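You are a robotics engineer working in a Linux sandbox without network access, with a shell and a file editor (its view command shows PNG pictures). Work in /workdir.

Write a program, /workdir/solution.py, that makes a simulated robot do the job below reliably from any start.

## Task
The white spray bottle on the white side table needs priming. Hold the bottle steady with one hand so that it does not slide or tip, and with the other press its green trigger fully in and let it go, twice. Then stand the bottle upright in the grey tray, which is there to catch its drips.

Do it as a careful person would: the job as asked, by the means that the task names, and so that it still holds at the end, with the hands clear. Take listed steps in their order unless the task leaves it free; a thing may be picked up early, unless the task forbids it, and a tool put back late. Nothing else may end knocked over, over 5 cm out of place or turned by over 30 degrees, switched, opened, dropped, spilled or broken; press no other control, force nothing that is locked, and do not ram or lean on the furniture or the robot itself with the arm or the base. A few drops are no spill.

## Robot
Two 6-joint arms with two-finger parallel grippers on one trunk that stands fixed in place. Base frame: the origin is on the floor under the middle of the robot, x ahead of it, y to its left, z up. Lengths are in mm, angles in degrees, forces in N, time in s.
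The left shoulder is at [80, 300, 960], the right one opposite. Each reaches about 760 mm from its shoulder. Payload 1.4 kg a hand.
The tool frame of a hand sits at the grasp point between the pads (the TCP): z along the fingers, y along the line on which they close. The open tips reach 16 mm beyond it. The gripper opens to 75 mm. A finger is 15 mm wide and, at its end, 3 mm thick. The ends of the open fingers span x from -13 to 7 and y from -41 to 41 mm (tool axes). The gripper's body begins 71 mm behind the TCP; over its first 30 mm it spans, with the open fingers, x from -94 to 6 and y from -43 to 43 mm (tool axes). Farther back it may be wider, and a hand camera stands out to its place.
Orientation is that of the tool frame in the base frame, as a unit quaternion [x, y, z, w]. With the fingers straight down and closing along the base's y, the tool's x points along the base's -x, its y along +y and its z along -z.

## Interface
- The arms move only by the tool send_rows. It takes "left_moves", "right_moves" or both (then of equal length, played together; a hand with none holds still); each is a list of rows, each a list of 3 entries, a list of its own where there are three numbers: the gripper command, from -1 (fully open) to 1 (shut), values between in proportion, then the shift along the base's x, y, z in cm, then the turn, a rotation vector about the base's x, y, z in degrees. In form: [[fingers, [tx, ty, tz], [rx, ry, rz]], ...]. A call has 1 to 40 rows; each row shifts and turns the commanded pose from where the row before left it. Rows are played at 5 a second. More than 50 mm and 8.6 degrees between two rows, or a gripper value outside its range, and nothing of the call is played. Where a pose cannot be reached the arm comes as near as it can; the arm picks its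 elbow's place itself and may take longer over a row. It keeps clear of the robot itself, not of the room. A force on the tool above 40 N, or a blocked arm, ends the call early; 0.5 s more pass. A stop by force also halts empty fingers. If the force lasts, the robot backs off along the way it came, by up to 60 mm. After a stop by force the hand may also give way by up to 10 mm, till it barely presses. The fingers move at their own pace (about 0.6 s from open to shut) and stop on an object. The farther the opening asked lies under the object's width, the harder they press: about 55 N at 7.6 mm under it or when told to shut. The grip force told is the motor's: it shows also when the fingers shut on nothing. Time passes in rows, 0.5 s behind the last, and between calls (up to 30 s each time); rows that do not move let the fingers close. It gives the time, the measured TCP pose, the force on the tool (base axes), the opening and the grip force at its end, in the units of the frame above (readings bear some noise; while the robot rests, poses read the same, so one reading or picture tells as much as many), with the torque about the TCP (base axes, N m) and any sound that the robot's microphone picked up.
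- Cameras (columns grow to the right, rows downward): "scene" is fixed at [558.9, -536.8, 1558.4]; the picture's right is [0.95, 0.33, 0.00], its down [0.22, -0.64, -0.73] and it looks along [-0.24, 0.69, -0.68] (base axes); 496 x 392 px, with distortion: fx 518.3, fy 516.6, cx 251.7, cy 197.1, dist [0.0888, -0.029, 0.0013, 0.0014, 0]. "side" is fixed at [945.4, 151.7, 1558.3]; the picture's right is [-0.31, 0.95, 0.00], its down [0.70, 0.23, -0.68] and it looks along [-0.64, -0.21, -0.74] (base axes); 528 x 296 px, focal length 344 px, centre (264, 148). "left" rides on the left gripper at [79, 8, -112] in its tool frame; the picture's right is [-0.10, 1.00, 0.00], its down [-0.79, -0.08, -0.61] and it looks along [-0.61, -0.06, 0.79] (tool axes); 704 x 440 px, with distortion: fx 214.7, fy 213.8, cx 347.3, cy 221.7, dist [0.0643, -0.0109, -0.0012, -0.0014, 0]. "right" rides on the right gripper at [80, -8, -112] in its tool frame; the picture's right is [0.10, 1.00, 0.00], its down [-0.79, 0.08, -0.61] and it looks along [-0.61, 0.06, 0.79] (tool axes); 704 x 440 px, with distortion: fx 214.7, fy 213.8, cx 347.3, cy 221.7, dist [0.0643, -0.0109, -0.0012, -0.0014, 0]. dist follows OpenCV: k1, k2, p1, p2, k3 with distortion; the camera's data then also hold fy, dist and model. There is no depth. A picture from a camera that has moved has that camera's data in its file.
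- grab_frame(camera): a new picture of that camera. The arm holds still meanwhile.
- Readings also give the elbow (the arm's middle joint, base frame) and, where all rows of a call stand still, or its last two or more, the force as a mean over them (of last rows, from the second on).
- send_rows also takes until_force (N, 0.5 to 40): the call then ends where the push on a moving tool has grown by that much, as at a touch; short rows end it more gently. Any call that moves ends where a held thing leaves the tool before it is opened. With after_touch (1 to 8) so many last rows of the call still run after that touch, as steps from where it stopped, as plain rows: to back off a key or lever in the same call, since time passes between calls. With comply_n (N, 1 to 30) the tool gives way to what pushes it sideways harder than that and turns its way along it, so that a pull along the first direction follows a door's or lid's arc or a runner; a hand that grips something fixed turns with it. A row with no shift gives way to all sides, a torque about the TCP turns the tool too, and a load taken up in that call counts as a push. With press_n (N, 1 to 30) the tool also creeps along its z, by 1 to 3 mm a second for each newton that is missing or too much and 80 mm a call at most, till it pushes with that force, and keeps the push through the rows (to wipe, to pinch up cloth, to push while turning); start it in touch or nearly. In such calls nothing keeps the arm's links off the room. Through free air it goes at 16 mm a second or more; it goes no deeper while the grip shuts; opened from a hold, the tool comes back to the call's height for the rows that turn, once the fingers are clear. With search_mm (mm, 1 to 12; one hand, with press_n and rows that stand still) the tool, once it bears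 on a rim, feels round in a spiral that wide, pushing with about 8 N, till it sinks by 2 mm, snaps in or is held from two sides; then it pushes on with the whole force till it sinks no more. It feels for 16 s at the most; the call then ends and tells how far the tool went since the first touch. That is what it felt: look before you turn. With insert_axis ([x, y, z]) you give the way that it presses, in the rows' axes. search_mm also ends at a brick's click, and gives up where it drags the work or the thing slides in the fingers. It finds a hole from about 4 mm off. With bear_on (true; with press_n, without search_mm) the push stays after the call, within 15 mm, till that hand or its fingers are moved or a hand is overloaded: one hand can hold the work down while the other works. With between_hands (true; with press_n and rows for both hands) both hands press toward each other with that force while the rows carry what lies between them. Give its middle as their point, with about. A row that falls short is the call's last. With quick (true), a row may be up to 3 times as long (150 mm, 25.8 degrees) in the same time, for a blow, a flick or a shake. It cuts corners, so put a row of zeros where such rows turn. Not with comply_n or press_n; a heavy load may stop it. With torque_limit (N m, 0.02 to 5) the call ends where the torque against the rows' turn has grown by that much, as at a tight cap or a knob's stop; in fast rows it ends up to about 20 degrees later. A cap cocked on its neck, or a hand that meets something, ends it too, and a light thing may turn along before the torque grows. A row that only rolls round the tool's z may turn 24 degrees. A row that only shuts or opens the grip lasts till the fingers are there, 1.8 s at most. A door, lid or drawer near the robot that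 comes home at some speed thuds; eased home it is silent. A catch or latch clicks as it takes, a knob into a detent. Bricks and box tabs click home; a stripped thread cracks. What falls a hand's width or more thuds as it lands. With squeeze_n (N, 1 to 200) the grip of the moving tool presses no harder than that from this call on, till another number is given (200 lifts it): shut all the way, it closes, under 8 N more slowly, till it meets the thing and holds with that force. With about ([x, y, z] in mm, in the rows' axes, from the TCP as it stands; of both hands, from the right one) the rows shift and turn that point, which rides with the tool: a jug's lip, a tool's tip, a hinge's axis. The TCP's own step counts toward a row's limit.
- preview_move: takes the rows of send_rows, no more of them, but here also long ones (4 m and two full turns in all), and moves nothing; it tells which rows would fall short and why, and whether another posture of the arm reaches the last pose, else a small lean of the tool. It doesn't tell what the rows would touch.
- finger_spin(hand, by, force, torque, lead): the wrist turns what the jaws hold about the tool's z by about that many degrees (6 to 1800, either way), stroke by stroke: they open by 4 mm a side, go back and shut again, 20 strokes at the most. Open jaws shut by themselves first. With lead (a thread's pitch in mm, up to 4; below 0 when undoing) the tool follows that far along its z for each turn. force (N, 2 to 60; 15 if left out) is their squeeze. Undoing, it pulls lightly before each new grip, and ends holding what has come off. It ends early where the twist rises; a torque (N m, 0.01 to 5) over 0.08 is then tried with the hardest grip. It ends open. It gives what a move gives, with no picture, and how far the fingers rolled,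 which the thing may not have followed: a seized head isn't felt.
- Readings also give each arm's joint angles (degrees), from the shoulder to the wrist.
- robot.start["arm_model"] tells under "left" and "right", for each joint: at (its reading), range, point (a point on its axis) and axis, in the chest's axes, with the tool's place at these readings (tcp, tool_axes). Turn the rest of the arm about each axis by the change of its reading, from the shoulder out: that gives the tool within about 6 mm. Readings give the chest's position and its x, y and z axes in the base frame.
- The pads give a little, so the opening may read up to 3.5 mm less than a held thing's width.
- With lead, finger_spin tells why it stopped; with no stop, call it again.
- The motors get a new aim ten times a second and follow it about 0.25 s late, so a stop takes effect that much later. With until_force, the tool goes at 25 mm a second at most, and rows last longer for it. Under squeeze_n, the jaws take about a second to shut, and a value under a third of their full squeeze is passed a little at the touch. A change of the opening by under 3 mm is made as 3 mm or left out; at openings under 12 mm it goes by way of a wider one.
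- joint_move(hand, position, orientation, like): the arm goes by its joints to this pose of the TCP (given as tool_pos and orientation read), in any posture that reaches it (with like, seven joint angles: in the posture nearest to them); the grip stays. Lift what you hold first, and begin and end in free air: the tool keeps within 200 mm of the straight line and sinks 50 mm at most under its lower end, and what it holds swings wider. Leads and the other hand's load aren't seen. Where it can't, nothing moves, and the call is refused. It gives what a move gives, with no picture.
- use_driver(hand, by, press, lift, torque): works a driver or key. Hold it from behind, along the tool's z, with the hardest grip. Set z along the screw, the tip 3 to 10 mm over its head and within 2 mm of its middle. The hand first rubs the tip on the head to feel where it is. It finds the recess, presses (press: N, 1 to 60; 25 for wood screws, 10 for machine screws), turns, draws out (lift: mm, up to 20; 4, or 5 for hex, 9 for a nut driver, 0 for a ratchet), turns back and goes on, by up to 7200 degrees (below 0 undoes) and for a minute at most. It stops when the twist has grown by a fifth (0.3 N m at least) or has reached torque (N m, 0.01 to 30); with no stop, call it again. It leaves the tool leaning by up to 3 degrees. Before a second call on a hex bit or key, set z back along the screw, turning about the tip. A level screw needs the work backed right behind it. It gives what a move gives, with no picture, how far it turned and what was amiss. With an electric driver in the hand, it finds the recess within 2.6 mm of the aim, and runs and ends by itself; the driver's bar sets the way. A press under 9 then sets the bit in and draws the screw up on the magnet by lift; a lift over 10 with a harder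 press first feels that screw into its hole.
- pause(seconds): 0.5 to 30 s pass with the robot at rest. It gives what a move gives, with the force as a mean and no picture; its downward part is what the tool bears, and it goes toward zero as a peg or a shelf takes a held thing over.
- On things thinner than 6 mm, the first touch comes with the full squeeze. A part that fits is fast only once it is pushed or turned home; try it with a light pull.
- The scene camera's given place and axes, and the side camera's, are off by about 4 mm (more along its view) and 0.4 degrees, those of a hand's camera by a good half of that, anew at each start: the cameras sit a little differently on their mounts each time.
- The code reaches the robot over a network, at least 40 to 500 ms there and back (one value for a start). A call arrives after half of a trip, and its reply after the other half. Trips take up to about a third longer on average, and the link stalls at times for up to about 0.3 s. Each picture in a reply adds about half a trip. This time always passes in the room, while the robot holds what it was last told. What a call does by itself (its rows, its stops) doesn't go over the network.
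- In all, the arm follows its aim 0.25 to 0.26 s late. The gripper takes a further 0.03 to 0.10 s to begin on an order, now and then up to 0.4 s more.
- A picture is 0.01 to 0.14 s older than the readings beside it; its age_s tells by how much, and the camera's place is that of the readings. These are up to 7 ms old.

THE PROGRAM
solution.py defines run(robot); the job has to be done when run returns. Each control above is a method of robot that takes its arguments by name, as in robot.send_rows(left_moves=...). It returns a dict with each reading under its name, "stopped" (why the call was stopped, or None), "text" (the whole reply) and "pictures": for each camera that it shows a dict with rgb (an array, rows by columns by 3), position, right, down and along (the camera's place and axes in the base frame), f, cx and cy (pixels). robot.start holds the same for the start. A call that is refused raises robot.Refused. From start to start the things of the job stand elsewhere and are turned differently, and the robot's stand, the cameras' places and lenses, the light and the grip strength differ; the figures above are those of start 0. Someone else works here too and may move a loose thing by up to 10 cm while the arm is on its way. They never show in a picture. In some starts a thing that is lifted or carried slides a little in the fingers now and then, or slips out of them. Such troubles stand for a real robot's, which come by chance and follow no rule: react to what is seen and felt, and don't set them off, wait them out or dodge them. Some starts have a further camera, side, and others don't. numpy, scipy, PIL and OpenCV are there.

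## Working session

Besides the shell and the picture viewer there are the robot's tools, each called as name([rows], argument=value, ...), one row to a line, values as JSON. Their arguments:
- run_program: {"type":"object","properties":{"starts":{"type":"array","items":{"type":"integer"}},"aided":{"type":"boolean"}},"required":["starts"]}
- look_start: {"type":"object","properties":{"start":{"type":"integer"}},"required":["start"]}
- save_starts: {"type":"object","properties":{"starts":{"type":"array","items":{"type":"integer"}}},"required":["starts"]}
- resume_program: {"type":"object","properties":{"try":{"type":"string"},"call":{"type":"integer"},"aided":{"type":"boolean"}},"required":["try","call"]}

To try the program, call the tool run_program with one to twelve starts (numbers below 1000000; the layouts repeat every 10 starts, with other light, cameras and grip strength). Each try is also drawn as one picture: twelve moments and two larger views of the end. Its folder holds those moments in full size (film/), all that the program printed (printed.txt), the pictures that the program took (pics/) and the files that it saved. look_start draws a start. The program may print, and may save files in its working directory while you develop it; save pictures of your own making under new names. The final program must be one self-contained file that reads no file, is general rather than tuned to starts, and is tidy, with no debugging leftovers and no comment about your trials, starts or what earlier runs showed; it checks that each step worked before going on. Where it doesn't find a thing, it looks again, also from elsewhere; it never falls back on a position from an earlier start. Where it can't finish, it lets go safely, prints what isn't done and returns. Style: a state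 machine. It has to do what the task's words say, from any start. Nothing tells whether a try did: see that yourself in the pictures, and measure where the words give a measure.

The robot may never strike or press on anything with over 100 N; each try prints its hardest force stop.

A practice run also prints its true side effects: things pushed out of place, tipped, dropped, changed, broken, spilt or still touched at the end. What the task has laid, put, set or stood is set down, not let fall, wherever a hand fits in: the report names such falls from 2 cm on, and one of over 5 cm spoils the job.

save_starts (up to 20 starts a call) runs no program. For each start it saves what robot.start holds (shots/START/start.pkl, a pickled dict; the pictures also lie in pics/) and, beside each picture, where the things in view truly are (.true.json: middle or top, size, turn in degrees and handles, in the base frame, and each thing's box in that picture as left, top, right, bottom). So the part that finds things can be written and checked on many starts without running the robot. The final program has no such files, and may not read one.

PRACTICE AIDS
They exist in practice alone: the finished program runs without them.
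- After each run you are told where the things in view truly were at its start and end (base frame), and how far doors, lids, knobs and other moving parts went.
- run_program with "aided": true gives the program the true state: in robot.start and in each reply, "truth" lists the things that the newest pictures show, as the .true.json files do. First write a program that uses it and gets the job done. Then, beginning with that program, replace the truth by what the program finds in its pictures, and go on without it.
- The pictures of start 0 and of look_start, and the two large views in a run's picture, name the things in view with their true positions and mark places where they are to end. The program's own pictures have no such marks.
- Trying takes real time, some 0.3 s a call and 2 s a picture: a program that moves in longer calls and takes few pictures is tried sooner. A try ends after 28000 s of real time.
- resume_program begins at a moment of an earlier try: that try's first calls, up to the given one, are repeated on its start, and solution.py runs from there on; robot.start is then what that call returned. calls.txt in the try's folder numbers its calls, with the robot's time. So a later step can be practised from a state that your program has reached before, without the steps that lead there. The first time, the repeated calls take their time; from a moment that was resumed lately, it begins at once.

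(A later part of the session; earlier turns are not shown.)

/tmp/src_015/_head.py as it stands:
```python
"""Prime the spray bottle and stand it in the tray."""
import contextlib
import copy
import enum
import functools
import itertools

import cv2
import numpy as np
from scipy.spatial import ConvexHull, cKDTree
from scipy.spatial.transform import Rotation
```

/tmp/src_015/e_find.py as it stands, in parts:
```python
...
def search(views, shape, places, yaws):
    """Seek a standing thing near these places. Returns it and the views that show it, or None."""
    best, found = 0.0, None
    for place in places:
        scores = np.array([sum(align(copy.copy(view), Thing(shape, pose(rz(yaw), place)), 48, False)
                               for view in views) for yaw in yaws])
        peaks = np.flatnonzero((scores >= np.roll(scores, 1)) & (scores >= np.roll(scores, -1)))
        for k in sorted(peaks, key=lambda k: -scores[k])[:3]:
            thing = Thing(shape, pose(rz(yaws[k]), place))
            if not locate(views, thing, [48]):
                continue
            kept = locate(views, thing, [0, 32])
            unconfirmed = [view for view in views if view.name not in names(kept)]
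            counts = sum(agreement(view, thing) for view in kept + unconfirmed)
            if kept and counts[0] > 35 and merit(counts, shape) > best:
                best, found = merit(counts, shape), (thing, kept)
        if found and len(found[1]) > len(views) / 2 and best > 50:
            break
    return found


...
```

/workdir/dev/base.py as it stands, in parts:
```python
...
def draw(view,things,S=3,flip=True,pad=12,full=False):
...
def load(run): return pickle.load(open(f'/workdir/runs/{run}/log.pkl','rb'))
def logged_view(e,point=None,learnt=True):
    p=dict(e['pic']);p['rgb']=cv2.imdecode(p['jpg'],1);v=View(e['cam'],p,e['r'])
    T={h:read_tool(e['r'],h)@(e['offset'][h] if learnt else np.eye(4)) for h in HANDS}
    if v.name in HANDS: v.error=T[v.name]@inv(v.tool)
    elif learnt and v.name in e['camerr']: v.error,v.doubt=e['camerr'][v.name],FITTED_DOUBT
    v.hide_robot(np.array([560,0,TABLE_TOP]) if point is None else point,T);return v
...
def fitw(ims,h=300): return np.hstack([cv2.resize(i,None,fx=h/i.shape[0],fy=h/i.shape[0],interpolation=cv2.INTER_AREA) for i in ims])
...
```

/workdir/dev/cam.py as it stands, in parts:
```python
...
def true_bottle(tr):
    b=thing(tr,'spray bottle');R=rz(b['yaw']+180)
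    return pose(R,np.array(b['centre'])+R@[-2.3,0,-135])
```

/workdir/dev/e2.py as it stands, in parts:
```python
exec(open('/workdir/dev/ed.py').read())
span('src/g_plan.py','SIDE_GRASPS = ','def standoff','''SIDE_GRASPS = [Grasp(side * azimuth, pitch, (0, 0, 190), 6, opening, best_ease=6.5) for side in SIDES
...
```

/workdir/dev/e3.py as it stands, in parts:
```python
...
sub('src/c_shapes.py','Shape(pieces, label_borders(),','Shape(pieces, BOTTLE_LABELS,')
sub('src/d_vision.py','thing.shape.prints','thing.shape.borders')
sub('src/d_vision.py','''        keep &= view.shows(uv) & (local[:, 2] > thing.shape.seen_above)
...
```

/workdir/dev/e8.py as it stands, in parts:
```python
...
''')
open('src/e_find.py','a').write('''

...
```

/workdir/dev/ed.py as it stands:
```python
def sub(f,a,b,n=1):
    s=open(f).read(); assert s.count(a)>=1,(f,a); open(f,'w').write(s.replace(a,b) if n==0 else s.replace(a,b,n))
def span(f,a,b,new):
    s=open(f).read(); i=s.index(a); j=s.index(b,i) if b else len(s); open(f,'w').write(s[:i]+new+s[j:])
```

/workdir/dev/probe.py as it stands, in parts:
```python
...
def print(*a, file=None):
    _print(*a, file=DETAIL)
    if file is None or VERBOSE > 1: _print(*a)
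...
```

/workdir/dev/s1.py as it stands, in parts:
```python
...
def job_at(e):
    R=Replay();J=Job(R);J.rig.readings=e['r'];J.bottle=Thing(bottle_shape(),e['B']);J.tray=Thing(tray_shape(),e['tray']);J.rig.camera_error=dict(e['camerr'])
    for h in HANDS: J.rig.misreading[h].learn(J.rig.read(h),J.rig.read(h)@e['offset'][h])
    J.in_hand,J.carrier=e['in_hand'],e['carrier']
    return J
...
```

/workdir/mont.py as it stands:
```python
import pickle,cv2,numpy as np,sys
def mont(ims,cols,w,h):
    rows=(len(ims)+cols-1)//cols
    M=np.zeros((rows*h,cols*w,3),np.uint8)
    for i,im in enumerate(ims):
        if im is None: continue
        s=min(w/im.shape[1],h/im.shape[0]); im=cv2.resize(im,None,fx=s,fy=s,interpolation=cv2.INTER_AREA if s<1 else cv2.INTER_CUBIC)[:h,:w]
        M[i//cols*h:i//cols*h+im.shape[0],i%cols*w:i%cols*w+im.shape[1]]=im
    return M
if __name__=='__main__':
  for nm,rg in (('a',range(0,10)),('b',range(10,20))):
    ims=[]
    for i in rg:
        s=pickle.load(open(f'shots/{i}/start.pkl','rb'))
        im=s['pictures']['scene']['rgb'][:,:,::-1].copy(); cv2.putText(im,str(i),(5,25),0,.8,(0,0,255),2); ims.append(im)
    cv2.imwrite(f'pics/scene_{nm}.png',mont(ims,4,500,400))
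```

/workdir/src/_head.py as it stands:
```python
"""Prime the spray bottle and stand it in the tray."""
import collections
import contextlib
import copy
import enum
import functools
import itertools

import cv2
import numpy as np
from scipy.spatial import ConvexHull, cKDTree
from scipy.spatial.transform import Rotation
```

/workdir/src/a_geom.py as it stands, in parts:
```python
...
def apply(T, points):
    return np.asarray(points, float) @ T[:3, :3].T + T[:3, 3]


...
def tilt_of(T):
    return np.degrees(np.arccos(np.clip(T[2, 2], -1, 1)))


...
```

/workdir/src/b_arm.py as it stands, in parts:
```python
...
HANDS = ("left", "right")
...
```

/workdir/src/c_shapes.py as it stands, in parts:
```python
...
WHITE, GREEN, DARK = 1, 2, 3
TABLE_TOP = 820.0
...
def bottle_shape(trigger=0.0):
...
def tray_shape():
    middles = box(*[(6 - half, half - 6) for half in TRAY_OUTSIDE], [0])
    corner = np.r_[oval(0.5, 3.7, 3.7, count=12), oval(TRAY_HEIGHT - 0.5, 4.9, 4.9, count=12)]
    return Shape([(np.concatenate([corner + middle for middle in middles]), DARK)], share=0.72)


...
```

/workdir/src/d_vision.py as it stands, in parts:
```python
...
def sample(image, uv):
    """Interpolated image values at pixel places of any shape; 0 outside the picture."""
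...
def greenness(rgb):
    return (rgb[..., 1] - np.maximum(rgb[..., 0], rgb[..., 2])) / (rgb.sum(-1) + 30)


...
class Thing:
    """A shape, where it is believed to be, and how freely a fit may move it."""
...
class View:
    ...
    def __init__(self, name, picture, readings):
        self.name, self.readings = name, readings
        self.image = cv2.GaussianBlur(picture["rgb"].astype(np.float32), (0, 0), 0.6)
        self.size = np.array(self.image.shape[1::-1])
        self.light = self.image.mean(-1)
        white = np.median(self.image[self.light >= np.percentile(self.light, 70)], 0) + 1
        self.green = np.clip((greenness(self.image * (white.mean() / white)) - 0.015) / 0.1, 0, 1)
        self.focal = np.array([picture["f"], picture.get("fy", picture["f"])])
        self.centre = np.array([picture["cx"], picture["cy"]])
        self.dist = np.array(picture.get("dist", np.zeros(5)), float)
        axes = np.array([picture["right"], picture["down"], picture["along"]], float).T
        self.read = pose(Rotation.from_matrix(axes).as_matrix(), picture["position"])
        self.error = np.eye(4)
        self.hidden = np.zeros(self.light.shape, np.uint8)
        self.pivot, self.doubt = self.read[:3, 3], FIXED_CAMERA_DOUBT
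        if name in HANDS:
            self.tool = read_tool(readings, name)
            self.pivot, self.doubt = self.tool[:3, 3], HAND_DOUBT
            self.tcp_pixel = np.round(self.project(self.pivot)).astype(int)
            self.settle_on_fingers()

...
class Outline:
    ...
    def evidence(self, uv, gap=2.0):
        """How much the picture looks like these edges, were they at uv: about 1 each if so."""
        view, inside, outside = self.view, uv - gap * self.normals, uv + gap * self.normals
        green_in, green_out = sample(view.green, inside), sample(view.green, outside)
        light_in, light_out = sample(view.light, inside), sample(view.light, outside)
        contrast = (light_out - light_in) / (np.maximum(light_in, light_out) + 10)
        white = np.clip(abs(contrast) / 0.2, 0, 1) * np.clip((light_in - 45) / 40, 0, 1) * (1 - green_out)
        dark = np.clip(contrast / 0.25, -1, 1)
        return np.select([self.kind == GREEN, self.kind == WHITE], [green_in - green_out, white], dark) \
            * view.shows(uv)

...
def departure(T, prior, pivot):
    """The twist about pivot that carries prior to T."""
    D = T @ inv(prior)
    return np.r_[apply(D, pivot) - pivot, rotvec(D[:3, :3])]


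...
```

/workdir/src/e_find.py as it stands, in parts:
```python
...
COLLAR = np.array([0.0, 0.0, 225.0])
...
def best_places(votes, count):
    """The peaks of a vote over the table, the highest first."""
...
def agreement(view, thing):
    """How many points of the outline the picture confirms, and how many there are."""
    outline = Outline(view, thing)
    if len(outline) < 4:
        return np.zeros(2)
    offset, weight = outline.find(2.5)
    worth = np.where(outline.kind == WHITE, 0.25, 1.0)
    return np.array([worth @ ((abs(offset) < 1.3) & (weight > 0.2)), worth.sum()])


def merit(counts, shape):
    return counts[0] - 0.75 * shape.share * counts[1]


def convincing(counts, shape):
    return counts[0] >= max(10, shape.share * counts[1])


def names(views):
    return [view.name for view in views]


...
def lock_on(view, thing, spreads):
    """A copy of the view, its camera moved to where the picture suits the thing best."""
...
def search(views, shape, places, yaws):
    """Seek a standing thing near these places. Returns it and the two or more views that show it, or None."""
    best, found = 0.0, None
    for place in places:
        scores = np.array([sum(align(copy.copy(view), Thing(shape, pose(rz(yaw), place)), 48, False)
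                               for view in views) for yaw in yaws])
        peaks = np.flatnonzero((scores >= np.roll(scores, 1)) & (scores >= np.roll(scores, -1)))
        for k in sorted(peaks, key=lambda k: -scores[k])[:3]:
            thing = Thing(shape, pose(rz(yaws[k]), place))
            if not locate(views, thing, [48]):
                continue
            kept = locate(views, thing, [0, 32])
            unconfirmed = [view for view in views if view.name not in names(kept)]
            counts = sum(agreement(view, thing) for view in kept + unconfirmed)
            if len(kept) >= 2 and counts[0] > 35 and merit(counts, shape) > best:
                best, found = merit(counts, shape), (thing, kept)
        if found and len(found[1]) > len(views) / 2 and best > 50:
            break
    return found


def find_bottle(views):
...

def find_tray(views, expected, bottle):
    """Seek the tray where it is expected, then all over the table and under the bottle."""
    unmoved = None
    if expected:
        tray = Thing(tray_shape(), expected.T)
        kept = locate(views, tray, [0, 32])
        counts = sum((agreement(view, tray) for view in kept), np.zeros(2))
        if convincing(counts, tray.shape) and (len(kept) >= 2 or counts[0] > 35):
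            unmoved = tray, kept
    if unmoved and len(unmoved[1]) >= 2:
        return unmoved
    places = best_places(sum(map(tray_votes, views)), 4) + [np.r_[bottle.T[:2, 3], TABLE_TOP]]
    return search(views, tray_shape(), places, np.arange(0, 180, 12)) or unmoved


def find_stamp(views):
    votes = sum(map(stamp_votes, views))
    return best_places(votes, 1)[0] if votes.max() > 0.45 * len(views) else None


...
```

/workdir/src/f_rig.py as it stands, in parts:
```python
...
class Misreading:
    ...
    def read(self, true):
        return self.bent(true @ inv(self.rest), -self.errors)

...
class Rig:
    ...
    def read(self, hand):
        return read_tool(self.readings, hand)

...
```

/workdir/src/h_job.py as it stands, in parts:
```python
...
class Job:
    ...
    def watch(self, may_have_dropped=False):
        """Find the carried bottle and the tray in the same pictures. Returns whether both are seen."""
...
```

```bash
cd /workdir; grep -c "WITHDRAW" runs/02[3456]*/printed.txt | grep -v ":0"; grep -B3 -A3 "WITHDRAW" runs/02[456]*/detail.txt | cut -c1-220 | head -40; cat > dev/t13.py <<'E'
"""t13.py run n : a failed sight"""
exec(open('/workdir/dev/base.py').read())
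L=load(sys.argv[1]);n=int(sys.argv[2]);G=[e for e in L if e['n']>=n][:3];ims=[]
for e in G:
    v=logged_view(e,apply(e['B'],COLLAR));b=Thing(bottle_shape(),e['B']);c,t=lock_on(v,b,[0,40]);print(e['cam'],c,departure(t.error,v.error,v.pivot))
    ims+=[draw(v,[b],S=2,pad=50),draw(t,[b],S=2,pad=50)]
cv2.imwrite('pics/t13.png',fitw(ims,500))
E
python dev/t13.py 026_start47 10
```

```text
runs/024_start20/printed.txt:1
runs/024_start24/printed.txt:1
runs/024_start26/printed.txt:4
runs/024_start27/printed.txt:1
runs/024_start20/detail.txt-#85 178s pick B [ 416.8 -118.8  820. ] 29 t0.1 | true [ 417.  -117.1  820. ] 29 t0 | r [-0.5 -0.9  0.7] [ 0.  -0.3  0.4] w32.3 f55.0
runs/024_start20/detail.txt-LIFT: the bottle has slipped in the right hand
runs/024_start20/detail.txt-#95 191s recover B [ 416.6 -118.5  819.9] 29 t0.0 | true [ 412.  -116.1  820. ] 29 t0 | r [-94.2  -0.2 -17.4] [  0.3 -14.3   0.3] w0.0 f40.2
runs/024_start20/detail.txt:WITHDRAW: the right arm stopped (stopped in row 1 (right hand): the held thing left the tool; the commanded pose is now the measured one)
runs/024_start20/detail.txt-#97 194s recover B [ 416.6 -118.5  819.9] 29 t0.0 | true [ 412.  -116.1  820. ] 29 t0 | r [-93.7  -0.6 -17.5] [  0.4 -14.2   0.3] w0.0 f40.0
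runs/024_start20/detail.txt-#102 210s withdraw B [ 416.6 -118.5  819.9] 29 t0.0 | true [ 412.  -116.1  820. ] 29 t0
runs/024_start20/detail.txt-#107 214s survey B [ 412.1 -117.2  819.9] 29 t0.0 | true [ 412.  -116.1  820. ] 29 t0
--
runs/024_start24/detail.txt-#85 172s pick B [ 413.3 -101.4  819.8] -27 t0.1 | true [416. -94. 820.] -27 t0 | l [ 2.2 -0.2  0.6] [-0.1  0.   0.1] w31.9 f53.8
runs/024_start24/detail.txt-LIFT: the bottle has slipped in the left hand
runs/024_start24/detail.txt-#95 184s recover B [ 413.3 -101.2  819.8] -27 t0.0 | true [412. -96. 820.] -27 t0 | l [-98.2  -5.7 -23.4] [  1.9 -12.3  -6.8] w0.0 f41.5
runs/024_start24/detail.txt:WITHDRAW: the left arm stopped (stopped in row 1 (left hand): the held thing left the tool; the commanded pose is now the measured one)
runs/024_start24/detail.txt-#97 188s recover B [ 413.3 -101.2  819.8] -27 t0.0 | true [412. -96. 820.] -27 t0 | l [-97.5  -5.8 -23.3] [  2.1 -12.1  -6.7] w0.0 f42.2
runs/024_start24/detail.txt-#102 204s withdraw B [ 413.3 -101.2  819.8] -27 t0.0 | true [412. -96. 820.] -27 t0
runs/024_start24/detail.txt-#107 208s survey B [ 409.3 -101.2  820. ] -28 t0.0 | true [412. -96. 820.] -27 t0
--
runs/024_start26/detail.txt-#153 258s pick B [492.4 -22.2 819.6] 174 t0.0 | true [493.3 -24.3 820. ] 172 t0 | l [-0.8  0.   1. ] [0.1 0.  0.2] w32.6 f58.0
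runs/024_start26/detail.txt-LIFT: the bottle has slipped in the left hand
runs/024_start26/detail.txt-#162 269s recover B [492.4 -22.2 819.6] 174 t0.0 | true [487.3 -20.4 820. ] 171 t0 | l [-95.8  -3.8  -6.9] [  1.3 -10.2  -8.7] w0.0 f39.8
runs/024_start26/detail.txt:WITHDRAW: the left arm stopped (stopped in row 1 (left hand): the held thing left the tool; the commanded pose is now the measured one)
runs/024_start26/detail.txt-#164 272s recover B [492.4 -22.2 819.6] 174 t0.0 | true [487.3 -20.4 820. ] 171 t0 | l [-95.1  -4.2  -6.7] [  1.2 -10.2  -8.6] w0.0 f40.0
runs/024_start26/detail.txt-#170 289s withdraw B [492.4 -22.2 819.6] 174 t0.0 | true [487.3 -20.4 820. ] 171 t0
runs/024_start26/detail.txt-#174 289s survey B [485.5 -18.6 819.9] 172 t0.0 | true [487.3 -20.4 820. ] 171 t0
--
runs/024_start26/detail.txt-#204 339s take_aim B [486.6 -18.9 835. ] 171 t0.6 | true [487.3 -21.4 837. ] 170 t1 | l [-6.   1.4 -1.8] [-1.   0.2 -1. ] w32.6 f58.2
runs/024_start26/detail.txt-CARRY: the bottle has slipped in the left hand
runs/024_start26/detail.txt-#206 346s recover B [486.6 -18.9 835. ] 171 t0.6 | true [513.2 -38.7 820. ] 162 t0 | l [-85.4  -4.2  10.9] [  2.9 -11.4  -9.1] w0.0 f45.0
runs/024_start26/detail.txt:WITHDRAW: the left arm stopped (stopped in row 1 (left hand): the held thing left the tool; the commanded pose is now the measured one)
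runs/024_start26/detail.txt-#208 349s recover B [486.6 -18.9 835. ] 171 t0.6 | true [513.2 -38.7 820. ] 162 t0 | l [-83.7  -4.6  10.8] [  3.  -11.1  -8.8] w0.0 f45.2
runs/024_start26/detail.txt-#214 368s withdraw B [486.6 -18.9 835. ] 171 t0.6 | true [513.2 -38.7 820. ] 162 t0
runs/024_start26/detail.txt-#218 368s survey B [512.2 -37.2 819.8] 163 t0.0 | true [513.2 -38.7 820. ] 162 t0
--
runs/024_start26/detail.txt-#254 424s   bring [547.6 -38.6 838. ] B [543.7 -32.4 829.6] 157 t1.3 | true [545.1 -36.9 833. ] 156 t2 | l [-6.7 -0.  -1.4] [ 0.6 -0.3 -0.3] w32.6 f57.7
runs/024_start26/detail.txt-CARRY: the bottle has slipped in the left hand
runs/024_start26/detail.txt-#257 428s recover B [510.2 -34.7 830.3] 163 t0.9 | true [568. -53. 820.] 153 t0 | l [-108.3   14.1   43.6] [ 10.7 -15.5  -3. ] w0.0 f44.1
runs/024_start26/detail.txt:WITHDRAW: the left arm stopped (stopped in row 1 (left hand): the held thing left the tool; the commanded pose is now the measured one)
runs/024_start26/detail.txt-#259 430s recover B [510.2 -34.7 830.3] 163 t0.9 | true [568. -54. 820.] 153 t0 | l [-107.    13.4   43.9] [ 10.7 -15.2  -2.9] w0.0 f44.3
runs/024_start26/detail.txt-#264 447s withdraw B [510.2 -34.7 830.3] 163 t0.9 | true [568. -54. 820.] 153 t0
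runs/024_start26/detail.txt-#268 447s survey B [567.7 -52.6 819.7] 154 t0.0 | true [568. -54. 820.] 153 t0
--
left [43.5 85.5] [-9.5 -8.8 -6.5  0.5  0.3 -0.7]
scene [ 97.5 107.5] [-0.1  0.   0.1 -0.  -0.  -0. ]
side [86.2 92.2] [-0.1  0.2  0.3  0.  -0.  -0. ]
```

View /workdir/pics/t13.png

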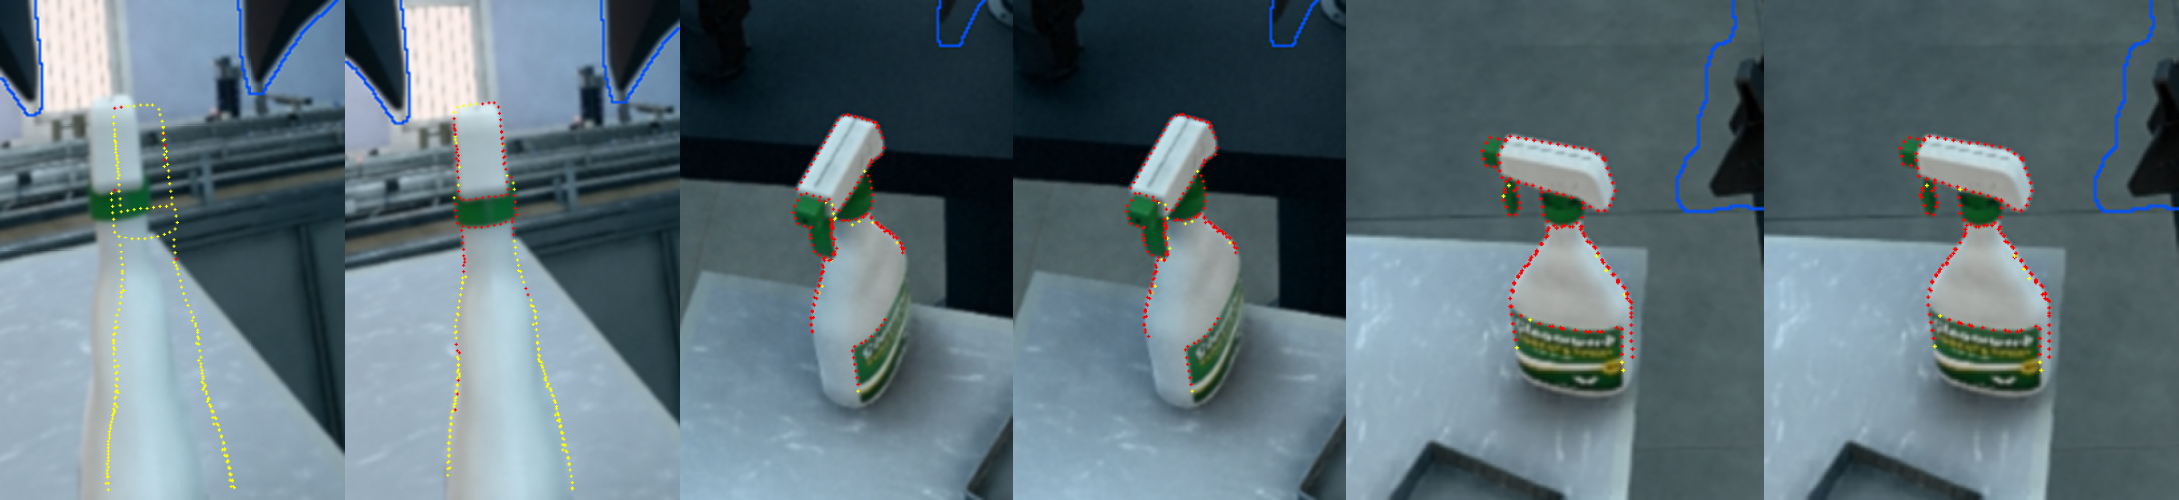

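```bash
sleep 240; while pgrep -f dev/s5.py >/dev/null; do sleep 5; done; cat /tmp/r1.txt
```

```text
23/2 t(-2,-0,1) l(-2,-0,0) s(-1,-0,-2)
23/3 t(-1,-1,-2) t(0,-1,-1) l(0,1,-1) s(1,2,-3)
24/22 t(-3,1,2) t(-4,0,-0) t(-3,1,2) l(-3,1,1) s(-0,-3,-3)
24/23 t(-1,1,-2) t(-1,1,-2) l(-0,0,-1) s(-1,1,-2)
24/24 t(0,1,-1) t(0,0,-2) t(0,0,-1) l(-0,0,-1) s(-1,1,-3)
24/25 t(0,1,0) l(0,0,1) s(-1,1,-2)
24/28 t(-0,0,-1) t(-1,1,-1) t(-1,1,-1) l(-0,0,-1) s(-1,2,-3)
24/29 t(0,2,1) l(14,7,-12) s(0,1,-3)
26/43 t[[-1.5 26.2]] t[[-1.5  3.4]] t[[ -0.1 -10. ]] l[[ -1.  -12.7]] s[[ -0.1 -13.9]]
watch rms [3.3 1.6 2.7] max [14.4  6.9 12. ] n 24
25/30 t(1,-1,-1) t(0,-0,-2) t(-0,-0,-1) l(1,-0,-1) s(0,-1,-3)
25/32 t(-2,-1,1) l(-1,-1,1) s(0,1,-2)
25/34 t(-1,3,0) t(-2,2,0) l(-2,1,-1) s(-2,4,-3)
25/35 t(-0,1,-0) t(-0,2,0) l(0,3,0) s(-2,-0,-3)
25/37 t(0,-0,1) t(-0,0,0) l(1,1,0) s(2,-6,-2)
25/38 t(-1,-1,-2) t(-2,-1,-3) l(-1,0,-1) s(1,-1,-4)
25/39 t(1,-1,-2) t(1,0,-0) l(-0,1,-1) s(1,0,-4)
26/45 t[[0.2 2.9]] t[[0.1 1.4]] l[[ 1.6 -7.1]] s[[ -0.9 -12.3]]
26/49 t[[1.7 1.1]] l[[2.5 0.9]] s[[ 2.3 -2. ]]
watch rms [0.9 1.3 1.1] max [1.7 2.6 2.7] n 21
```

```bash
cd /workdir; python - <<'E'
exec(open('dev/ed.py').read())
sub('src/d_vision.py',"""        dark = np.clip(contrast / 0.25, -1, 1)
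""","""        outermost = np.clip((light_out / (sample(view.light, uv + 3 * gap * self.normals) + 1) - 0.65) / 0.2, 0, 1)
        dark = np.clip(contrast / 0.25, -1, 1) * outermost
""")
E
cat > dev/t14.py <<'E'
exec(open('/workdir/dev/s1.py').read().split("if __name__")[0])
L=load(sys.argv[1]);n=int(sys.argv[2]);G=[e for e in L if e['n']>=n][:4];e=G[0]
if G[1]['cam']!='side': G=G[:3]
J=job_at(e);J.rig.robot.g={x['cam']:x for x in G};J.rig.fixed_cameras=[c for c in J.rig.robot.g if c not in HANDS]
_lock=lock_on
def lock_on(v,t,s):
    for sp in s:
        c,r=_lock(v,t,[sp]);print('  lock',v.name,'tray' if t.shape is tray_shape() else 'bottle',sp,c,round(merit(c,t.shape),1),departure(r.error,v.error,t.T[:3,3]))
    return _lock(v,t,s)
_loc=locate
def locate(views,t,s):
    T=t.T;k=_loc(views,t,s);print('locate',names(k),T[:3,3],'->',t.T[:3,3],round(tilt_of(t.T),1));return k
print('true',[true_bottle(x['truth'])[:3,3] for x in G if x['truth'] and any(t['name']=='spray bottle' for t in x['truth'])][:1])
print(J.watch(),J.bottle.T[:3,3],J.tray.T[:3,3])
E
python dev/t14.py 024_start29 156
```

```text
true [array([700.5, -48.3, 823. ])]
  lock scene tray 0 [6. 6.] 2.8 [-2.4 -2.5 -0.  -0.1  0.1 -0.1]
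  lock scene tray 32 [6. 6.] 2.8 [-3.2 -3.2  0.  -0.1  0.1 -0. ]
  lock side tray 0 [6. 6.] 2.8 [-1.  -1.  -0.5 -0.   0.   0. ]
  lock side tray 32 [6. 6.] 2.8 [-2.  -1.3 -2.1 -0.   0.1  0.1]
  lock left tray 0 [51. 53.] 22.4 [-1.3  0.4  1.3 -0.1  0.   0. ]
  lock left tray 32 [52. 53.] 23.4 [-1.1  0.3  1.3 -0.1 -0.1  0.1]
locate ['left'] [699.5 -49.8 820. ] -> [701.1 -51.  820. ] 0.0
  lock scene tray 48 [25. 64.] -9.6 [18.1 -5.6 26.5 -0.7 -1.1  0.4]
  lock side tray 48 [22. 41.] -0.1 [-24.  -68.4   9.1  -1.4   0.3   0.6]
  lock left tray 48 [0. 0.] 0.0 [-0.  0.  0.  0.  0.  0.]
locate [] [758. 376. 820.] -> [758. 376. 820.] 0.0
  lock scene tray 48 [16. 42.] -6.7 [ -8.5 -48.   -5.7  -0.3   0.4  -1.8]
  lock side tray 48 [19. 41.] -3.1 [-50.6 -27.5 -16.   -0.7   1.6   0.3]
  lock left tray 48 [0. 0.] 0.0 [-0.  0.  0.  0.  0.  0.]
locate [] [758. 376. 820.] -> [758. 376. 820.] 0.0
  lock scene tray 48 [12. 48.] -13.9 [ 12.4 -48.4  37.4  -1.7  -1.2  -0.7]
  lock side tray 48 [10. 42.] -12.7 [ -7.8 -16.8 -25.9  -0.7   0.8  -0.8]
  lock left tray 48 [0. 0.] 0.0 [-0.  0.  0.  0.  0.  0.]
locate [] [758. 376. 820.] -> [758. 376. 820.] 0.0
  lock scene tray 48 [17. 59.] -14.9 [-43.3 -12.9   2.5  -1.9   2.    1.7]
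  lock side tray 48 [14. 44.] -9.8 [-47.1  16.2   4.2   0.6   1.5   0.3]
  lock left tray 48 [ 2. 16.] -6.6 [ 1.2 -1.1  1.5 -0.1 -0.1  0.1]
locate [] [726. 192. 820.] -> [726. 192. 820.] 0.0
  lock scene tray 48 [15. 62.] -18.5 [-21.1 -30.2   8.5  -1.7   0.9   0.6]
  lock side tray 48 [13. 38.] -7.5 [-23.9  34.1  12.1   1.3   1.1  -0.5]
  lock left tray 48 [ 0. 21.] -11.3 [ 0.4 -1.   0.7 -0.  -0.  -0. ]
locate [] [726. 192. 820.] -> [726. 192. 820.] 0.0
  lock scene tray 48 [14. 58.] -17.3 [  8.5  40.7 -13.1   1.1   0.1   1.3]
  lock side tray 48 [ 8. 43.] -15.2 [-39.4  20.4   2.3   0.6   1.1   0.8]
  lock left tray 48 [ 1. 19.] -9.3 [ 3.9 -4.2  5.  -0.1 -0.2 -0.1]
locate [] [726. 192. 820.] -> [726. 192. 820.] 0.0
  lock scene tray 48 [32. 67.] -4.2 [-41.7 -18.  -41.7  -1.7   2.9   2.5]
  lock side tray 48 [19. 41.] -3.1 [-50.7 -30.8  -2.   -0.6   1.4   0.6]
  lock left tray 48 [0. 0.] 0.0 [-0. -0.  0.  0.  0.  0.]
locate [] [622. 408. 820.] -> [622. 408. 820.] 0.0
  lock scene tray 48 [23. 73.] -16.4 [ 34.7 -29.2  15.5  -0.3  -1.2  -0.9]
  lock side tray 48 [13. 24.] 0.0 [ 41.6 -19.  -16.5  -0.8  -0.7  -1.2]
  lock left tray 48 [0. 0.] 0.0 [-0. -0.  0.  0.  0.  0.]
locate [] [622. 408. 820.] -> [622. 408. 820.] 0.0
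  lock scene tray 48 [19. 64.] -15.6 [-46.7 -35.4  -8.5  -0.    1.3  -2.1]
  lock side tray 48 [11. 25.] -2.5 [ 27.5 -19.   -5.7  -0.7  -1.4   0.8]
  lock left tray 48 [0. 0.] 0.0 [-0. -0.  0.  0.  0.  0.]
locate [] [622. 408. 820.] -> [622. 408. 820.] 0.0
  lock scene tray 48 [13. 22.] 1.1 [-2.8  9.2  4.8 -0.4  1.   1.2]
  lock side tray 48 [15. 27.] 0.4 [-17.5  27.3  -0.6   0.6   0.4   3.8]
  lock left tray 48 [17. 46.] -7.8 [24.4 27.  11.7 -1.1  0.9  2.1]
locate [] [ 646. -336.  820.] -> [ 646. -336.  820.] 0.0
  lock scene tray 48 [ 3. 12.] -3.5 [-6.8 -7.6  7.6 -0.2 -0.1 -0.3]
  lock side tray 48 [11. 23.] -1.4 [ 5.3 47.2  1.4  1.6 -0.2 -0.2]
  lock left tray 48 [13. 43.] -10.2 [29.1 20.4 -5.5  0.7 -0.6  1. ]
locate [] [ 646. -336.  820.] -> [ 646. -336.  820.] 0.0
  lock scene tray 48 [ 5. 13.] -2.0 [-16.8   2.9 -10.8  -0.    1.    0.2]
  lock side tray 48 [ 4. 25.] -9.5 [-13.8  39.8   0.4   1.2   0.4   1.9]
  lock left tray 48 [14. 24.] 1.0 [-30.8  -1.  -12.1   0.4   0.8  -2.6]
locate [] [ 646. -336.  820.] -> [ 646. -336.  820.] 0.0
  lock scene tray 48 [6. 6.] 2.8 [-4.  -3.9  0.2 -0.2  0.2  0. ]
  lock side tray 48 [6. 6.] 2.8 [-3.9 -1.4 -5.1  0.1  0.4 -0.8]
  lock left tray 48 [52. 53.] 23.4 [-3.8  0.   1.4  0.1 -0.3 -1.1]
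locate ['left'] [696.7 -50.3 820. ] -> [701.3 -50.8 820. ] 0.0
  lock scene tray 0 [6. 6.] 2.8 [-1.5 -2.9  0.9 -0.1  0.  -0.1]
  lock scene tray 32 [6. 6.] 2.8 [-1.8 -3.5  1.2 -0.2  0.1 -0. ]
  lock side tray 0 [6. 6.] 2.8 [ 0.4 -2.  -0.5 -0.1 -0.  -0. ]
  lock side tray 32 [6. 6.] 2.8 [-0.2 -2.5 -2.3 -0.1  0.1 -0. ]
  lock left tray 0 [53. 54.] 23.8 [ 0.8 -0.8  1.3 -0.1 -0.2 -0. ]
  lock left tray 32 [53. 54.] 23.8 [ 0.8 -0.8  1.3 -0.2 -0.1 -0.1]
locate ['left'] [701.3 -50.8 820. ] -> [701.4 -50.7 820. ] 0.0
  lock scene tray 48 [0. 0.] 0.0 [ 0.  0. -0.  0.  0.  0.]
  lock side tray 48 [ 8. 14.] 0.4 [ -3.2 -17.6  -7.5  -0.2   0.8  -2.8]
  lock left tray 48 [26. 29.] 10.3 [-4.3 20.2 -5.7 -0.8  1.3  2.5]
locate ['left'] [696.7 -50.3 820. ] -> [699.7 -70.1 820. ] 0.0
  lock scene tray 0 [0. 0.] 0.0 [ 0.  0. -0.  0.  0.  0.]
  lock scene tray 32 [0. 0.] 0.0 [ 0.  0. -0.  0.  0.  0.]
  lock side tray 0 [ 8. 16.] -0.6 [ 3.9 -3.8 -0.3 -0.1 -0.1 -0.1]
  lock side tray 32 [10. 14.] 2.4 [  7.6 -21.1  -3.8  -0.7  -0.2  -0.4]
  lock left tray 0 [26. 29.] 10.3 [-0.2  3.8 -3.6  0.4  0.2  0.2]
  lock left tray 32 [26. 28.] 10.9 [ 0.5  2.4 -4.6  0.1  0.1 -0.1]
locate ['left'] [699.7 -70.1 820. ] -> [697.9 -72.3 820. ] 0.0
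  lock scene tray 48 [0. 0.] 0.0 [ 0.  0. -0.  0.  0.  0.]
  lock side tray 48 [ 7. 13.] -0.0 [-7.4 -8.5 -3.6 -0.3  0.2  0.1]
  lock left tray 48 [24. 39.] 2.9 [-9.5  5.4  6.1 -2.7 -0.1  1.2]
locate [] [696.7 -50.3 820. ] -> [696.7 -50.3 820. ] 0.0
  lock scene bottle 0 [0. 0.] 0.0 [ 0.  0. -0.  0.  0.  0.]
  lock scene bottle 30 [0. 0.] 0.0 [ 0.  0. -0.  0.  0.  0.]
  lock side bottle 0 [4. 4.] 2.3 [-4.3  0.7 -0.6  0.   0.1  0.1]
  lock side bottle 30 [4.5 4.5] 2.6 [-5.5  0.6 -1.6 -0.   0.1  0.1]
  lock left bottle 0 [47.5 65.5] 20.5 [-1.5  0.4 -4.1  0.1  0.2 -0. ]
  lock left bottle 30 [45.5 66.2] 18.2 [-0.2 -1.9 -5.7 -0.1  0.5 -0.1]
  lock right bottle 0 [ 43.2 132.5] -11.4 [ 5.3  9.8  3.1  2.6 -0.9  1.9]
  lock right bottle 30 [ 55.2 139.8] -2.4 [ 2.6  4.1 -4.3  3.7 -1.5 -1.4]
locate ['left'] [696.7 -50.3 819.8] -> [697.2 -48.5 825.8] 0.6
True [697.5 -48.5 825.8] [701.  -50.7 820. ]
```

```bash
cd /workdir; python - <<'E'
exec(open('dev/ed.py').read())
sub('src/e_find.py','if len(kept) >= 2 and counts[0] > 35 and merit','if kept and counts[0] > 35 and merit')
sub('src/e_find.py','''            break
    return found
''','''            break
    return found if found and len(found[1]) >= 2 else None
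''')
span('src/e_find.py','def find_tray','def find_stamp','''def find_tray(views, expected, bottle):
    """Seek the tray where it is expected, then all over the table and under the bottle."""
    if expected:
        tray = Thing(tray_shape(), expected.T)
        kept = locate(views, tray, [0, 32])
        counts = sum((agreement(view, tray) for view in kept), np.zeros(2))
        if convincing(counts, tray.shape) and (len(kept) >= 2 or counts[0] > 35):
            return tray, kept
    places = best_places(sum(map(tray_votes, views)), 4) + [np.r_[bottle.T[:2, 3], TABLE_TOP]]
    return search(views, tray_shape(), places, np.arange(0, 180, 12))


''')
sub('src/e_find.py','''    worth = np.where(outline.kind == WHITE, 0.25, 1.0)
''','''    white_on_white = (weight < 0.2) & (sample(view.light, outline.uv + 3 * outline.normals) > 0.65 * view.white)
    worth = np.where(outline.kind == WHITE, np.where(white_on_white, 0.12, 0.25), 1.0)
''')
sub('src/d_vision.py','''        self.green = np.clip((greenness(self.image * (white.mean() / white))''','''        self.white = white.mean()
        self.green = np.clip((greenness(self.image * (self.white / white))''')
E
python dev/t13.py 026_start47 10; cat dev/s1.sh; A="023_start2 023_start3 024_start22 024_start23 024_start24 024_start25 024_start28 024_start29 026_start43 026_start47"; B="025_start30 025_start32 025_start34 025_start35 025_start37 025_start38 025_start39 026_start45 026_start49 026_start40 026_start42"; python dev/s1.py $A > /tmp/a1 2>&1 & python dev/s1.py $B > /tmp/a2 2>&1; wait; cat /tmp/a1 /tmp/a2 | cut -c1-150
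```

```text
left [43.2 68.1] [-10.   -9.   -6.3   0.5   0.3  -0.5]
scene [ 97.5 107.5] [-0.1  0.   0.1 -0.  -0.  -0. ]
side [86.2 92.1] [-0.1  0.2  0.3  0.  -0.  -0. ]
cd /workdir; export OMP_NUM_THREADS=1 OPENBLAS_NUM_THREADS=1
(python dev/s1.py 019_start1 019_start4 019_start5 018_start0 > /tmp/a.txt &  python dev/s1.py 019_start7 019_start8 019_start9 018_start6 > /tmp/b.txt; wait); grep -h -A2 fails /tmp/a.txt /tmp/b.txt | tr -d '\n'; echo
3/2 hold#10    | 0.87 14.6mm 2.2| 0.83  4.1mm 0.2| 0.89  2.5mm 0.1| 0.91  1.9mm 0.3
3/2 reac#23    | 0.91  7.2mm 0.4| 0.91  1.6mm 0.2| 0.90  1.8mm 0.6| 0.80  2.0mm 0.5
3/2 pick#76    | 0.88  9.6mm 2.7| 0.83  2.9mm 0.5| 0.78  1.7mm 0.7| 0.68  0.9mm 0.3
3/3 hold#10    | 0.74 11.3mm 2.6| 0.80 10.0mm 0.8| 0.76  1.7mm 0.5| 0.75  2.5mm 0.6
3/3 reac#29    | 0.92 10.1mm 2.1| 0.92  1.7mm 0.3| 0.88  0.3mm 0.2| 0.75  1.2mm 0.2
3/3 pick#72    | 0.87 16.6mm 1.0| 0.85  2.6mm 0.4| 0.72  1.7mm 0.1| 0.61  1.2mm 0.2
3/3 pick#150   | 0.93  2.3mm 1.4| 0.90  2.7mm 0.2| 0.87  1.2mm 0.2| 0.68  1.2mm 0.4
4/22 hold#10   | 0.88  8.8mm 2.4| 0.83  3.7mm 0.2| 0.86  0.8mm 0.4| 0.86  1.0mm 0.4
4/22 reac#26   | 0.91  6.3mm 0.7| 0.88  2.1mm 0.4| 0.91  1.0mm 0.3| 0.84  0.7mm 0.5
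4/22 pick#69   | 0.84 13.8mm 3.8| 0.69  3.7mm 0.5| 0.67  1.0mm 0.5| 0.66  0.6mm 0.3
4/23 hold#10   | 0.82 13.4mm 1.0| 0.81  0.5mm 0.6| 0.67  2.4mm 0.2| 0.73  2.3mm 0.8
4/23 reac#32   | 0.89  2.5mm 1.4| 0.77  1.8mm 0.6| 0.76  2.5mm 0.5| 0.67  1.1mm 0.2
4/23 pick#71   | 0.91 11.6mm 1.5| 0.93  1.9mm 0.5| 0.83  0.4mm 0.2| 0.65  0.8mm 0.5
4/23 pick#148  | 0.85  6.6mm 0.6| 0.88  3.6mm 0.7| 0.85  0.9mm 0.3| 0.68  2.9mm 0.2
4/24 hold#10   | 0.90 18.1mm 1.7| 0.80  4.1mm 0.3| 0.76  6.5mm 0.3| 0.77  2.0mm 0.3
4/24 reac#27   | 0.91 10.6mm 1.3| 0.88  2.5mm 0.5| 0.83  2.1mm 0.5| 0.78  1.1mm 0.6
4/24 pick#68   | 0.90 13.3mm 2.4| 0.86  3.6mm 0.2| 0.84  1.2mm 0.2| 0.68  1.3mm 0.3
4/24 pick#109  | 0.93 15.1mm 3.7| 0.88  2.8mm 0.2| 0.90  0.9mm 0.2| 0.68  1.1mm 0.2
4/25 hold#10   | 0.87  3.4mm 0.6| 0.81  4.3mm 0.3| 0.75  1.7mm 0.4| 0.73  0.4mm 1.1
4/25 reac#24   | 0.89 11.8mm 1.5| 0.81  3.3mm 0.2| 0.75  0.7mm 0.2| 0.72  0.5mm 0.4
4/25 pick#67   | 0.92  8.2mm 0.8| 0.92  3.3mm 0.6| 0.80  1.8mm 0.3| 0.66  1.8mm 0.3
4/28 hold#10   | 0.80 13.4mm 1.9| 0.82  2.9mm 0.4| 0.73  8.5mm 0.3| 0.79  0.6mm 0.2
4/28 reac#23   | 0.89 21.1mm 2.9| 0.85  7.2mm 0.6| 0.80  1.3mm 0.9| 0.73  0.7mm 0.1
4/28 pick#61   | 0.86 12.2mm 2.3| 0.88  2.2mm 0.1| 0.88  1.3mm 0.3| 0.80  0.9mm 0.4
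4/28 pick#130  | 0.81 18.4mm 5.0| 0.81 12.3mm 1.0| 0.73  7.0mm 1.3| 0.60  4.5mm 1.8
4/29 hold#10   | 0.86  6.6mm 1.5| 0.87  2.9mm 0.2| 0.78  3.7mm 0.3| 0.75  4.4mm 1.5
4/29 reac#24   | 0.93  8.4mm 0.5| 0.89  0.8mm 0.1| 0.82  0.6mm 0.1| 0.81  0.9mm 0.2
4/29 pick#65   | 0.90  4.2mm 1.8| 0.90  3.0mm 0.2| 0.82  4.1mm 0.1| 0.69  2.8mm 0.1
6/43 hold#10   | 0.86 15.5mm 1.4| 0.86  3.4mm 0.5| 0.76  1.4mm 0.5| 0.81  2.1mm 0.7
6/43 reac#27   | 0.91  3.5mm 1.1| 0.82  1.8mm 0.1| 0.76  0.5mm 0.3| 0.70  0.7mm 0.4
6/43 pick#67   | 0.90 18.9mm 1.3| 0.97  1.9mm 0.3| 0.85  1.4mm 0.1| 0.59  0.7mm 0.2
6/43 pick#139  | 0.91  0.7mm 0.7| 0.87  2.9mm 0.4| 0.84  0.4mm 0.2| 0.70  0.8mm 0.3
6/47 pick#10   | 0.63 13.5mm 1.5
6/47 pick#20   | 0.73 13.4mm 2.0| 0.81  5.0mm 0.3| 0.82  2.3mm 0.2| 0.58  3.5mm 0.5
6/47 hold#86   | 0.92 10.5mm 0.9| 0.90  2.0mm 0.2| 0.75  5.1mm 0.2| 0.66  1.6mm 0.1
6/47 reac#107  | 0.88  3.5mm 0.9| 0.81  2.7mm 0.4| 0.79  1.4mm 0.3| 0.75  0.9mm 0.2
6/47 pick#154  | 0.89  6.8mm 2.0| 0.93  3.9mm 0.3| 0.85  1.8mm 0.2| 0.68  2.3mm 0.5
fails 0 share pct [57.8 65.8 73.4 82.6] jumps [[ 1.8  0.3]
 [ 4.2  0.7]
 [12.3  1.8]]
5/30 hold#9    | 0.84  6.4mm 1.5| 0.92  1.1mm 0.1| 0.89  1.8mm 0.3| 0.86  1.1mm 0.4
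5/30 reac#23   | 0.92  5.4mm 1.4| 0.92  1.2mm 0.3| 0.88  2.3mm 0.3| 0.73  1.5mm 0.4
5/30 pick#64   | 0.88  5.5mm 1.6| 0.91  1.4mm 0.4| 0.91  0.7mm 0.3| 0.77  1.3mm 0.2
5/30 pick#128  | 0.89  7.1mm 1.8| 0.90  3.0mm 0.3| 0.84  0.9mm 0.2| 0.67  1.3mm 0.1
5/32 hold#9    | 0.87 10.3mm 2.3| 0.80  2.7mm 0.2| 0.85  1.7mm 0.1| 0.90  1.4mm 0.3
5/32 reac#21   | 0.90  7.6mm 0.8| 0.87  2.2mm 0.2| 0.89  0.9mm 0.3| 0.82  0.8mm 0.3
5/32 pick#56   | 0.84 10.1mm 2.6| 0.78  3.0mm 0.4| 0.73  1.9mm 0.5|!0.42  0.0mm 0.0
5/34 hold#9    | 0.84 18.6mm 1.7| 0.83  3.6mm 0.4| 0.73  6.5mm 0.3| 0.77  1.9mm 0.2
5/34 reac#20   | 0.92 10.8mm 1.3| 0.86  2.6mm 0.5| 0.87  1.5mm 0.2| 0.81  1.2mm 0.5
5/34 pick#56   | 0.93 16.7mm 2.8| 0.89  2.5mm 0.1| 0.84  0.7mm 0.5| 0.68  1.3mm 0.3
5/34 pick#87   | 0.91 15.6mm 3.3| 0.90  2.4mm 0.3| 0.89  1.6mm 0.6| 0.72  1.4mm 0.2
5/34 pick#120  | 0.82 12.3mm 3.4| 0.92  1.5mm 0.4| 0.89  2.0mm 0.5| 0.72  1.6mm 0.3
5/34 pick#157  | 0.90 13.7mm 3.3| 0.89  2.4mm 0.3| 0.85  1.6mm 0.4| 0.83  1.7mm 0.7
5/35 hold#9    | 0.86  3.8mm 0.8| 0.83  2.1mm 0.3| 0.73  2.7mm 0.3| 0.76  1.1mm 1.4
5/35 reac#21   | 0.84 15.7mm 2.3| 0.72  2.4mm 0.1| 0.68  1.0mm 0.2| 0.65  1.4mm 0.2
5/35 pick#57   | 0.91  9.5mm 1.6| 0.89  2.6mm 0.4| 0.84  1.7mm 0.6| 0.71  2.5mm 0.6
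5/35 pick#94   | 0.90  5.6mm 2.2| 0.89  2.4mm 1.0| 0.87  1.7mm 0.6| 0.69  1.0mm 0.3
5/35 pick#134  | 0.93 11.6mm 0.6| 0.88  3.7mm 0.5| 0.85  3.3mm 0.5| 0.65  2.2mm 0.4
5/37 pick#9    | 0.68 14.8mm 2.1| 0.76  3.1mm 1.7| 0.79  3.0mm 0.4| 0.72  1.9mm 0.4
5/37 hold#53   | 0.91  9.9mm 2.2| 0.88  4.8mm 0.6| 0.80 11.3mm 0.5| 0.83  2.5mm 0.3
5/37 reac#69   | 0.94 17.3mm 0.1| 0.84  2.7mm 0.5| 0.81  2.1mm 0.4| 0.67  0.7mm 0.2
5/37 pick#114  | 0.67 16.5mm 2.4| 0.70  2.4mm 1.5| 0.79  1.8mm 0.5| 0.75  2.6mm 0.3
5/38 hold#9    | 0.85 13.0mm 1.9| 0.83  2.7mm 0.5| 0.77  6.0mm 0.3| 0.87  1.1mm 0.3
5/38 reac#25   | 0.89 20.1mm 3.6| 0.92  6.5mm 1.0| 0.86  1.7mm 1.2| 0.85  1.4mm 0.5
5/38 pick#60   | 0.90 34.0mm 5.4| 0.74 16.4mm 1.8| 0.66  4.8mm 0.5
5/38 pick#72   |!0.48  0.0mm 0.0
5/39 hold#9    | 0.87  7.2mm 1.7| 0.84  1.8mm 0.3| 0.77  0.7mm 0.2| 0.76  1.9mm 1.1
5/39 reac#23   | 0.87  8.3mm 0.5| 0.87  1.6mm 0.3| 0.78  0.5mm 0.1| 0.75  0.6mm 0.2
5/39 pick#65   | 0.85  5.6mm 1.9| 0.84  3.2mm 0.4| 0.82  1.4mm 0.2| 0.67  0.8mm 0.5
5/39 pick#105  | 0.83  6.5mm 3.1| 0.85  2.1mm 0.3| 0.82  1.6mm 0.3
5/39 pick#116  |!0.53  0.0mm 0.0
6/45 hold#10   | 0.79  5.2mm 1.0| 0.82  2.8mm 0.3| 0.69  1.9mm 0.2| 0.74  0.5mm 1.2
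6/45 reac#28   | 0.89 11.8mm 1.8| 0.76  2.6mm 0.1| 0.71  0.2mm 0.3| 0.68  0.8mm 0.3
6/45 pick#67   | 0.87  8.2mm 0.8| 0.86  2.4mm 0.5| 0.81  1.5mm 0.5| 0.68  2.0mm 0.3
6/49 hold#10   | 0.85  6.9mm 1.4| 0.85  2.5mm 0.3| 0.80  0.9mm 0.2| 0.82  2.1mm 0.9
6/49 reac#27   | 0.89  6.6mm 0.3| 0.91  1.0mm 0.2| 0.84  0.7mm 0.1| 0.77  1.4mm 0.3
6/49 pick#74   | 0.82  4.1mm 1.8| 0.79  3.1mm 0.3| 0.76  1.3mm 0.1| 0.63  1.0mm 0.1
6/49 pick#120  | 0.82  8.1mm 2.9| 0.85  3.3mm 0.2| 0.72  0.8mm 0.2| 0.63  0.8mm 0.2
6/49 pick#153  | 0.82  3.5mm 1.8| 0.84  3.7mm 0.1| 0.72  0.7mm 0.1| 0.70  1.1mm 0.2
6/40 hold#10   | 0.89  7.4mm 1.9| 0.93  2.7mm 0.2| 0.85  2.0mm 0.4| 0.85  1.9mm 0.5
6/40 reac#25   | 0.93 10.9mm 1.0| 0.91  2.0mm 0.5| 0.87  1.3mm 0.3| 0.70  1.3mm 0.3
6/40 pick#66   | 0.86  5.4mm 2.5| 0.89  2.4mm 0.3| 0.86  1.4mm 0.3| 0.76  2.3mm 0.4
6/40 pick#130  | 0.84  6.0mm 0.7| 0.93  3.2mm 0.3| 0.80  0.6mm 0.2| 0.58  1.9mm 0.2
6/42 hold#10   | 0.92  9.7mm 2.5| 0.86  3.5mm 0.2| 0.87  4.5mm 0.2| 0.91  5.0mm 0.2
6/42 reac#26   | 0.90 15.4mm 1.0| 0.86  2.4mm 0.2| 0.85  1.2mm 0.2| 0.77  1.1mm 0.2
6/42 hold#64   | 0.88 17.6mm 2.8| 0.76  3.9mm 0.3| 0.70  3.8mm 0.3| 0.79  2.1mm 0.5
6/42 reac#80   | 0.91 15.3mm 1.7| 0.84  6.6mm 0.5| 0.84  1.1mm 0.4| 0.72  2.2mm 0.4
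6/42 pick#121  | 0.86  9.1mm 4.2| 0.68  5.0mm 0.9| 0.68  1.4mm 1.1| 0.60  2.4mm 0.4
fails 3 share pct [42.1 66.2 73.1 83.9] jumps [[ 1.9  0.3]
 [ 3.7  0.6]
 [16.4  1.8]]
```

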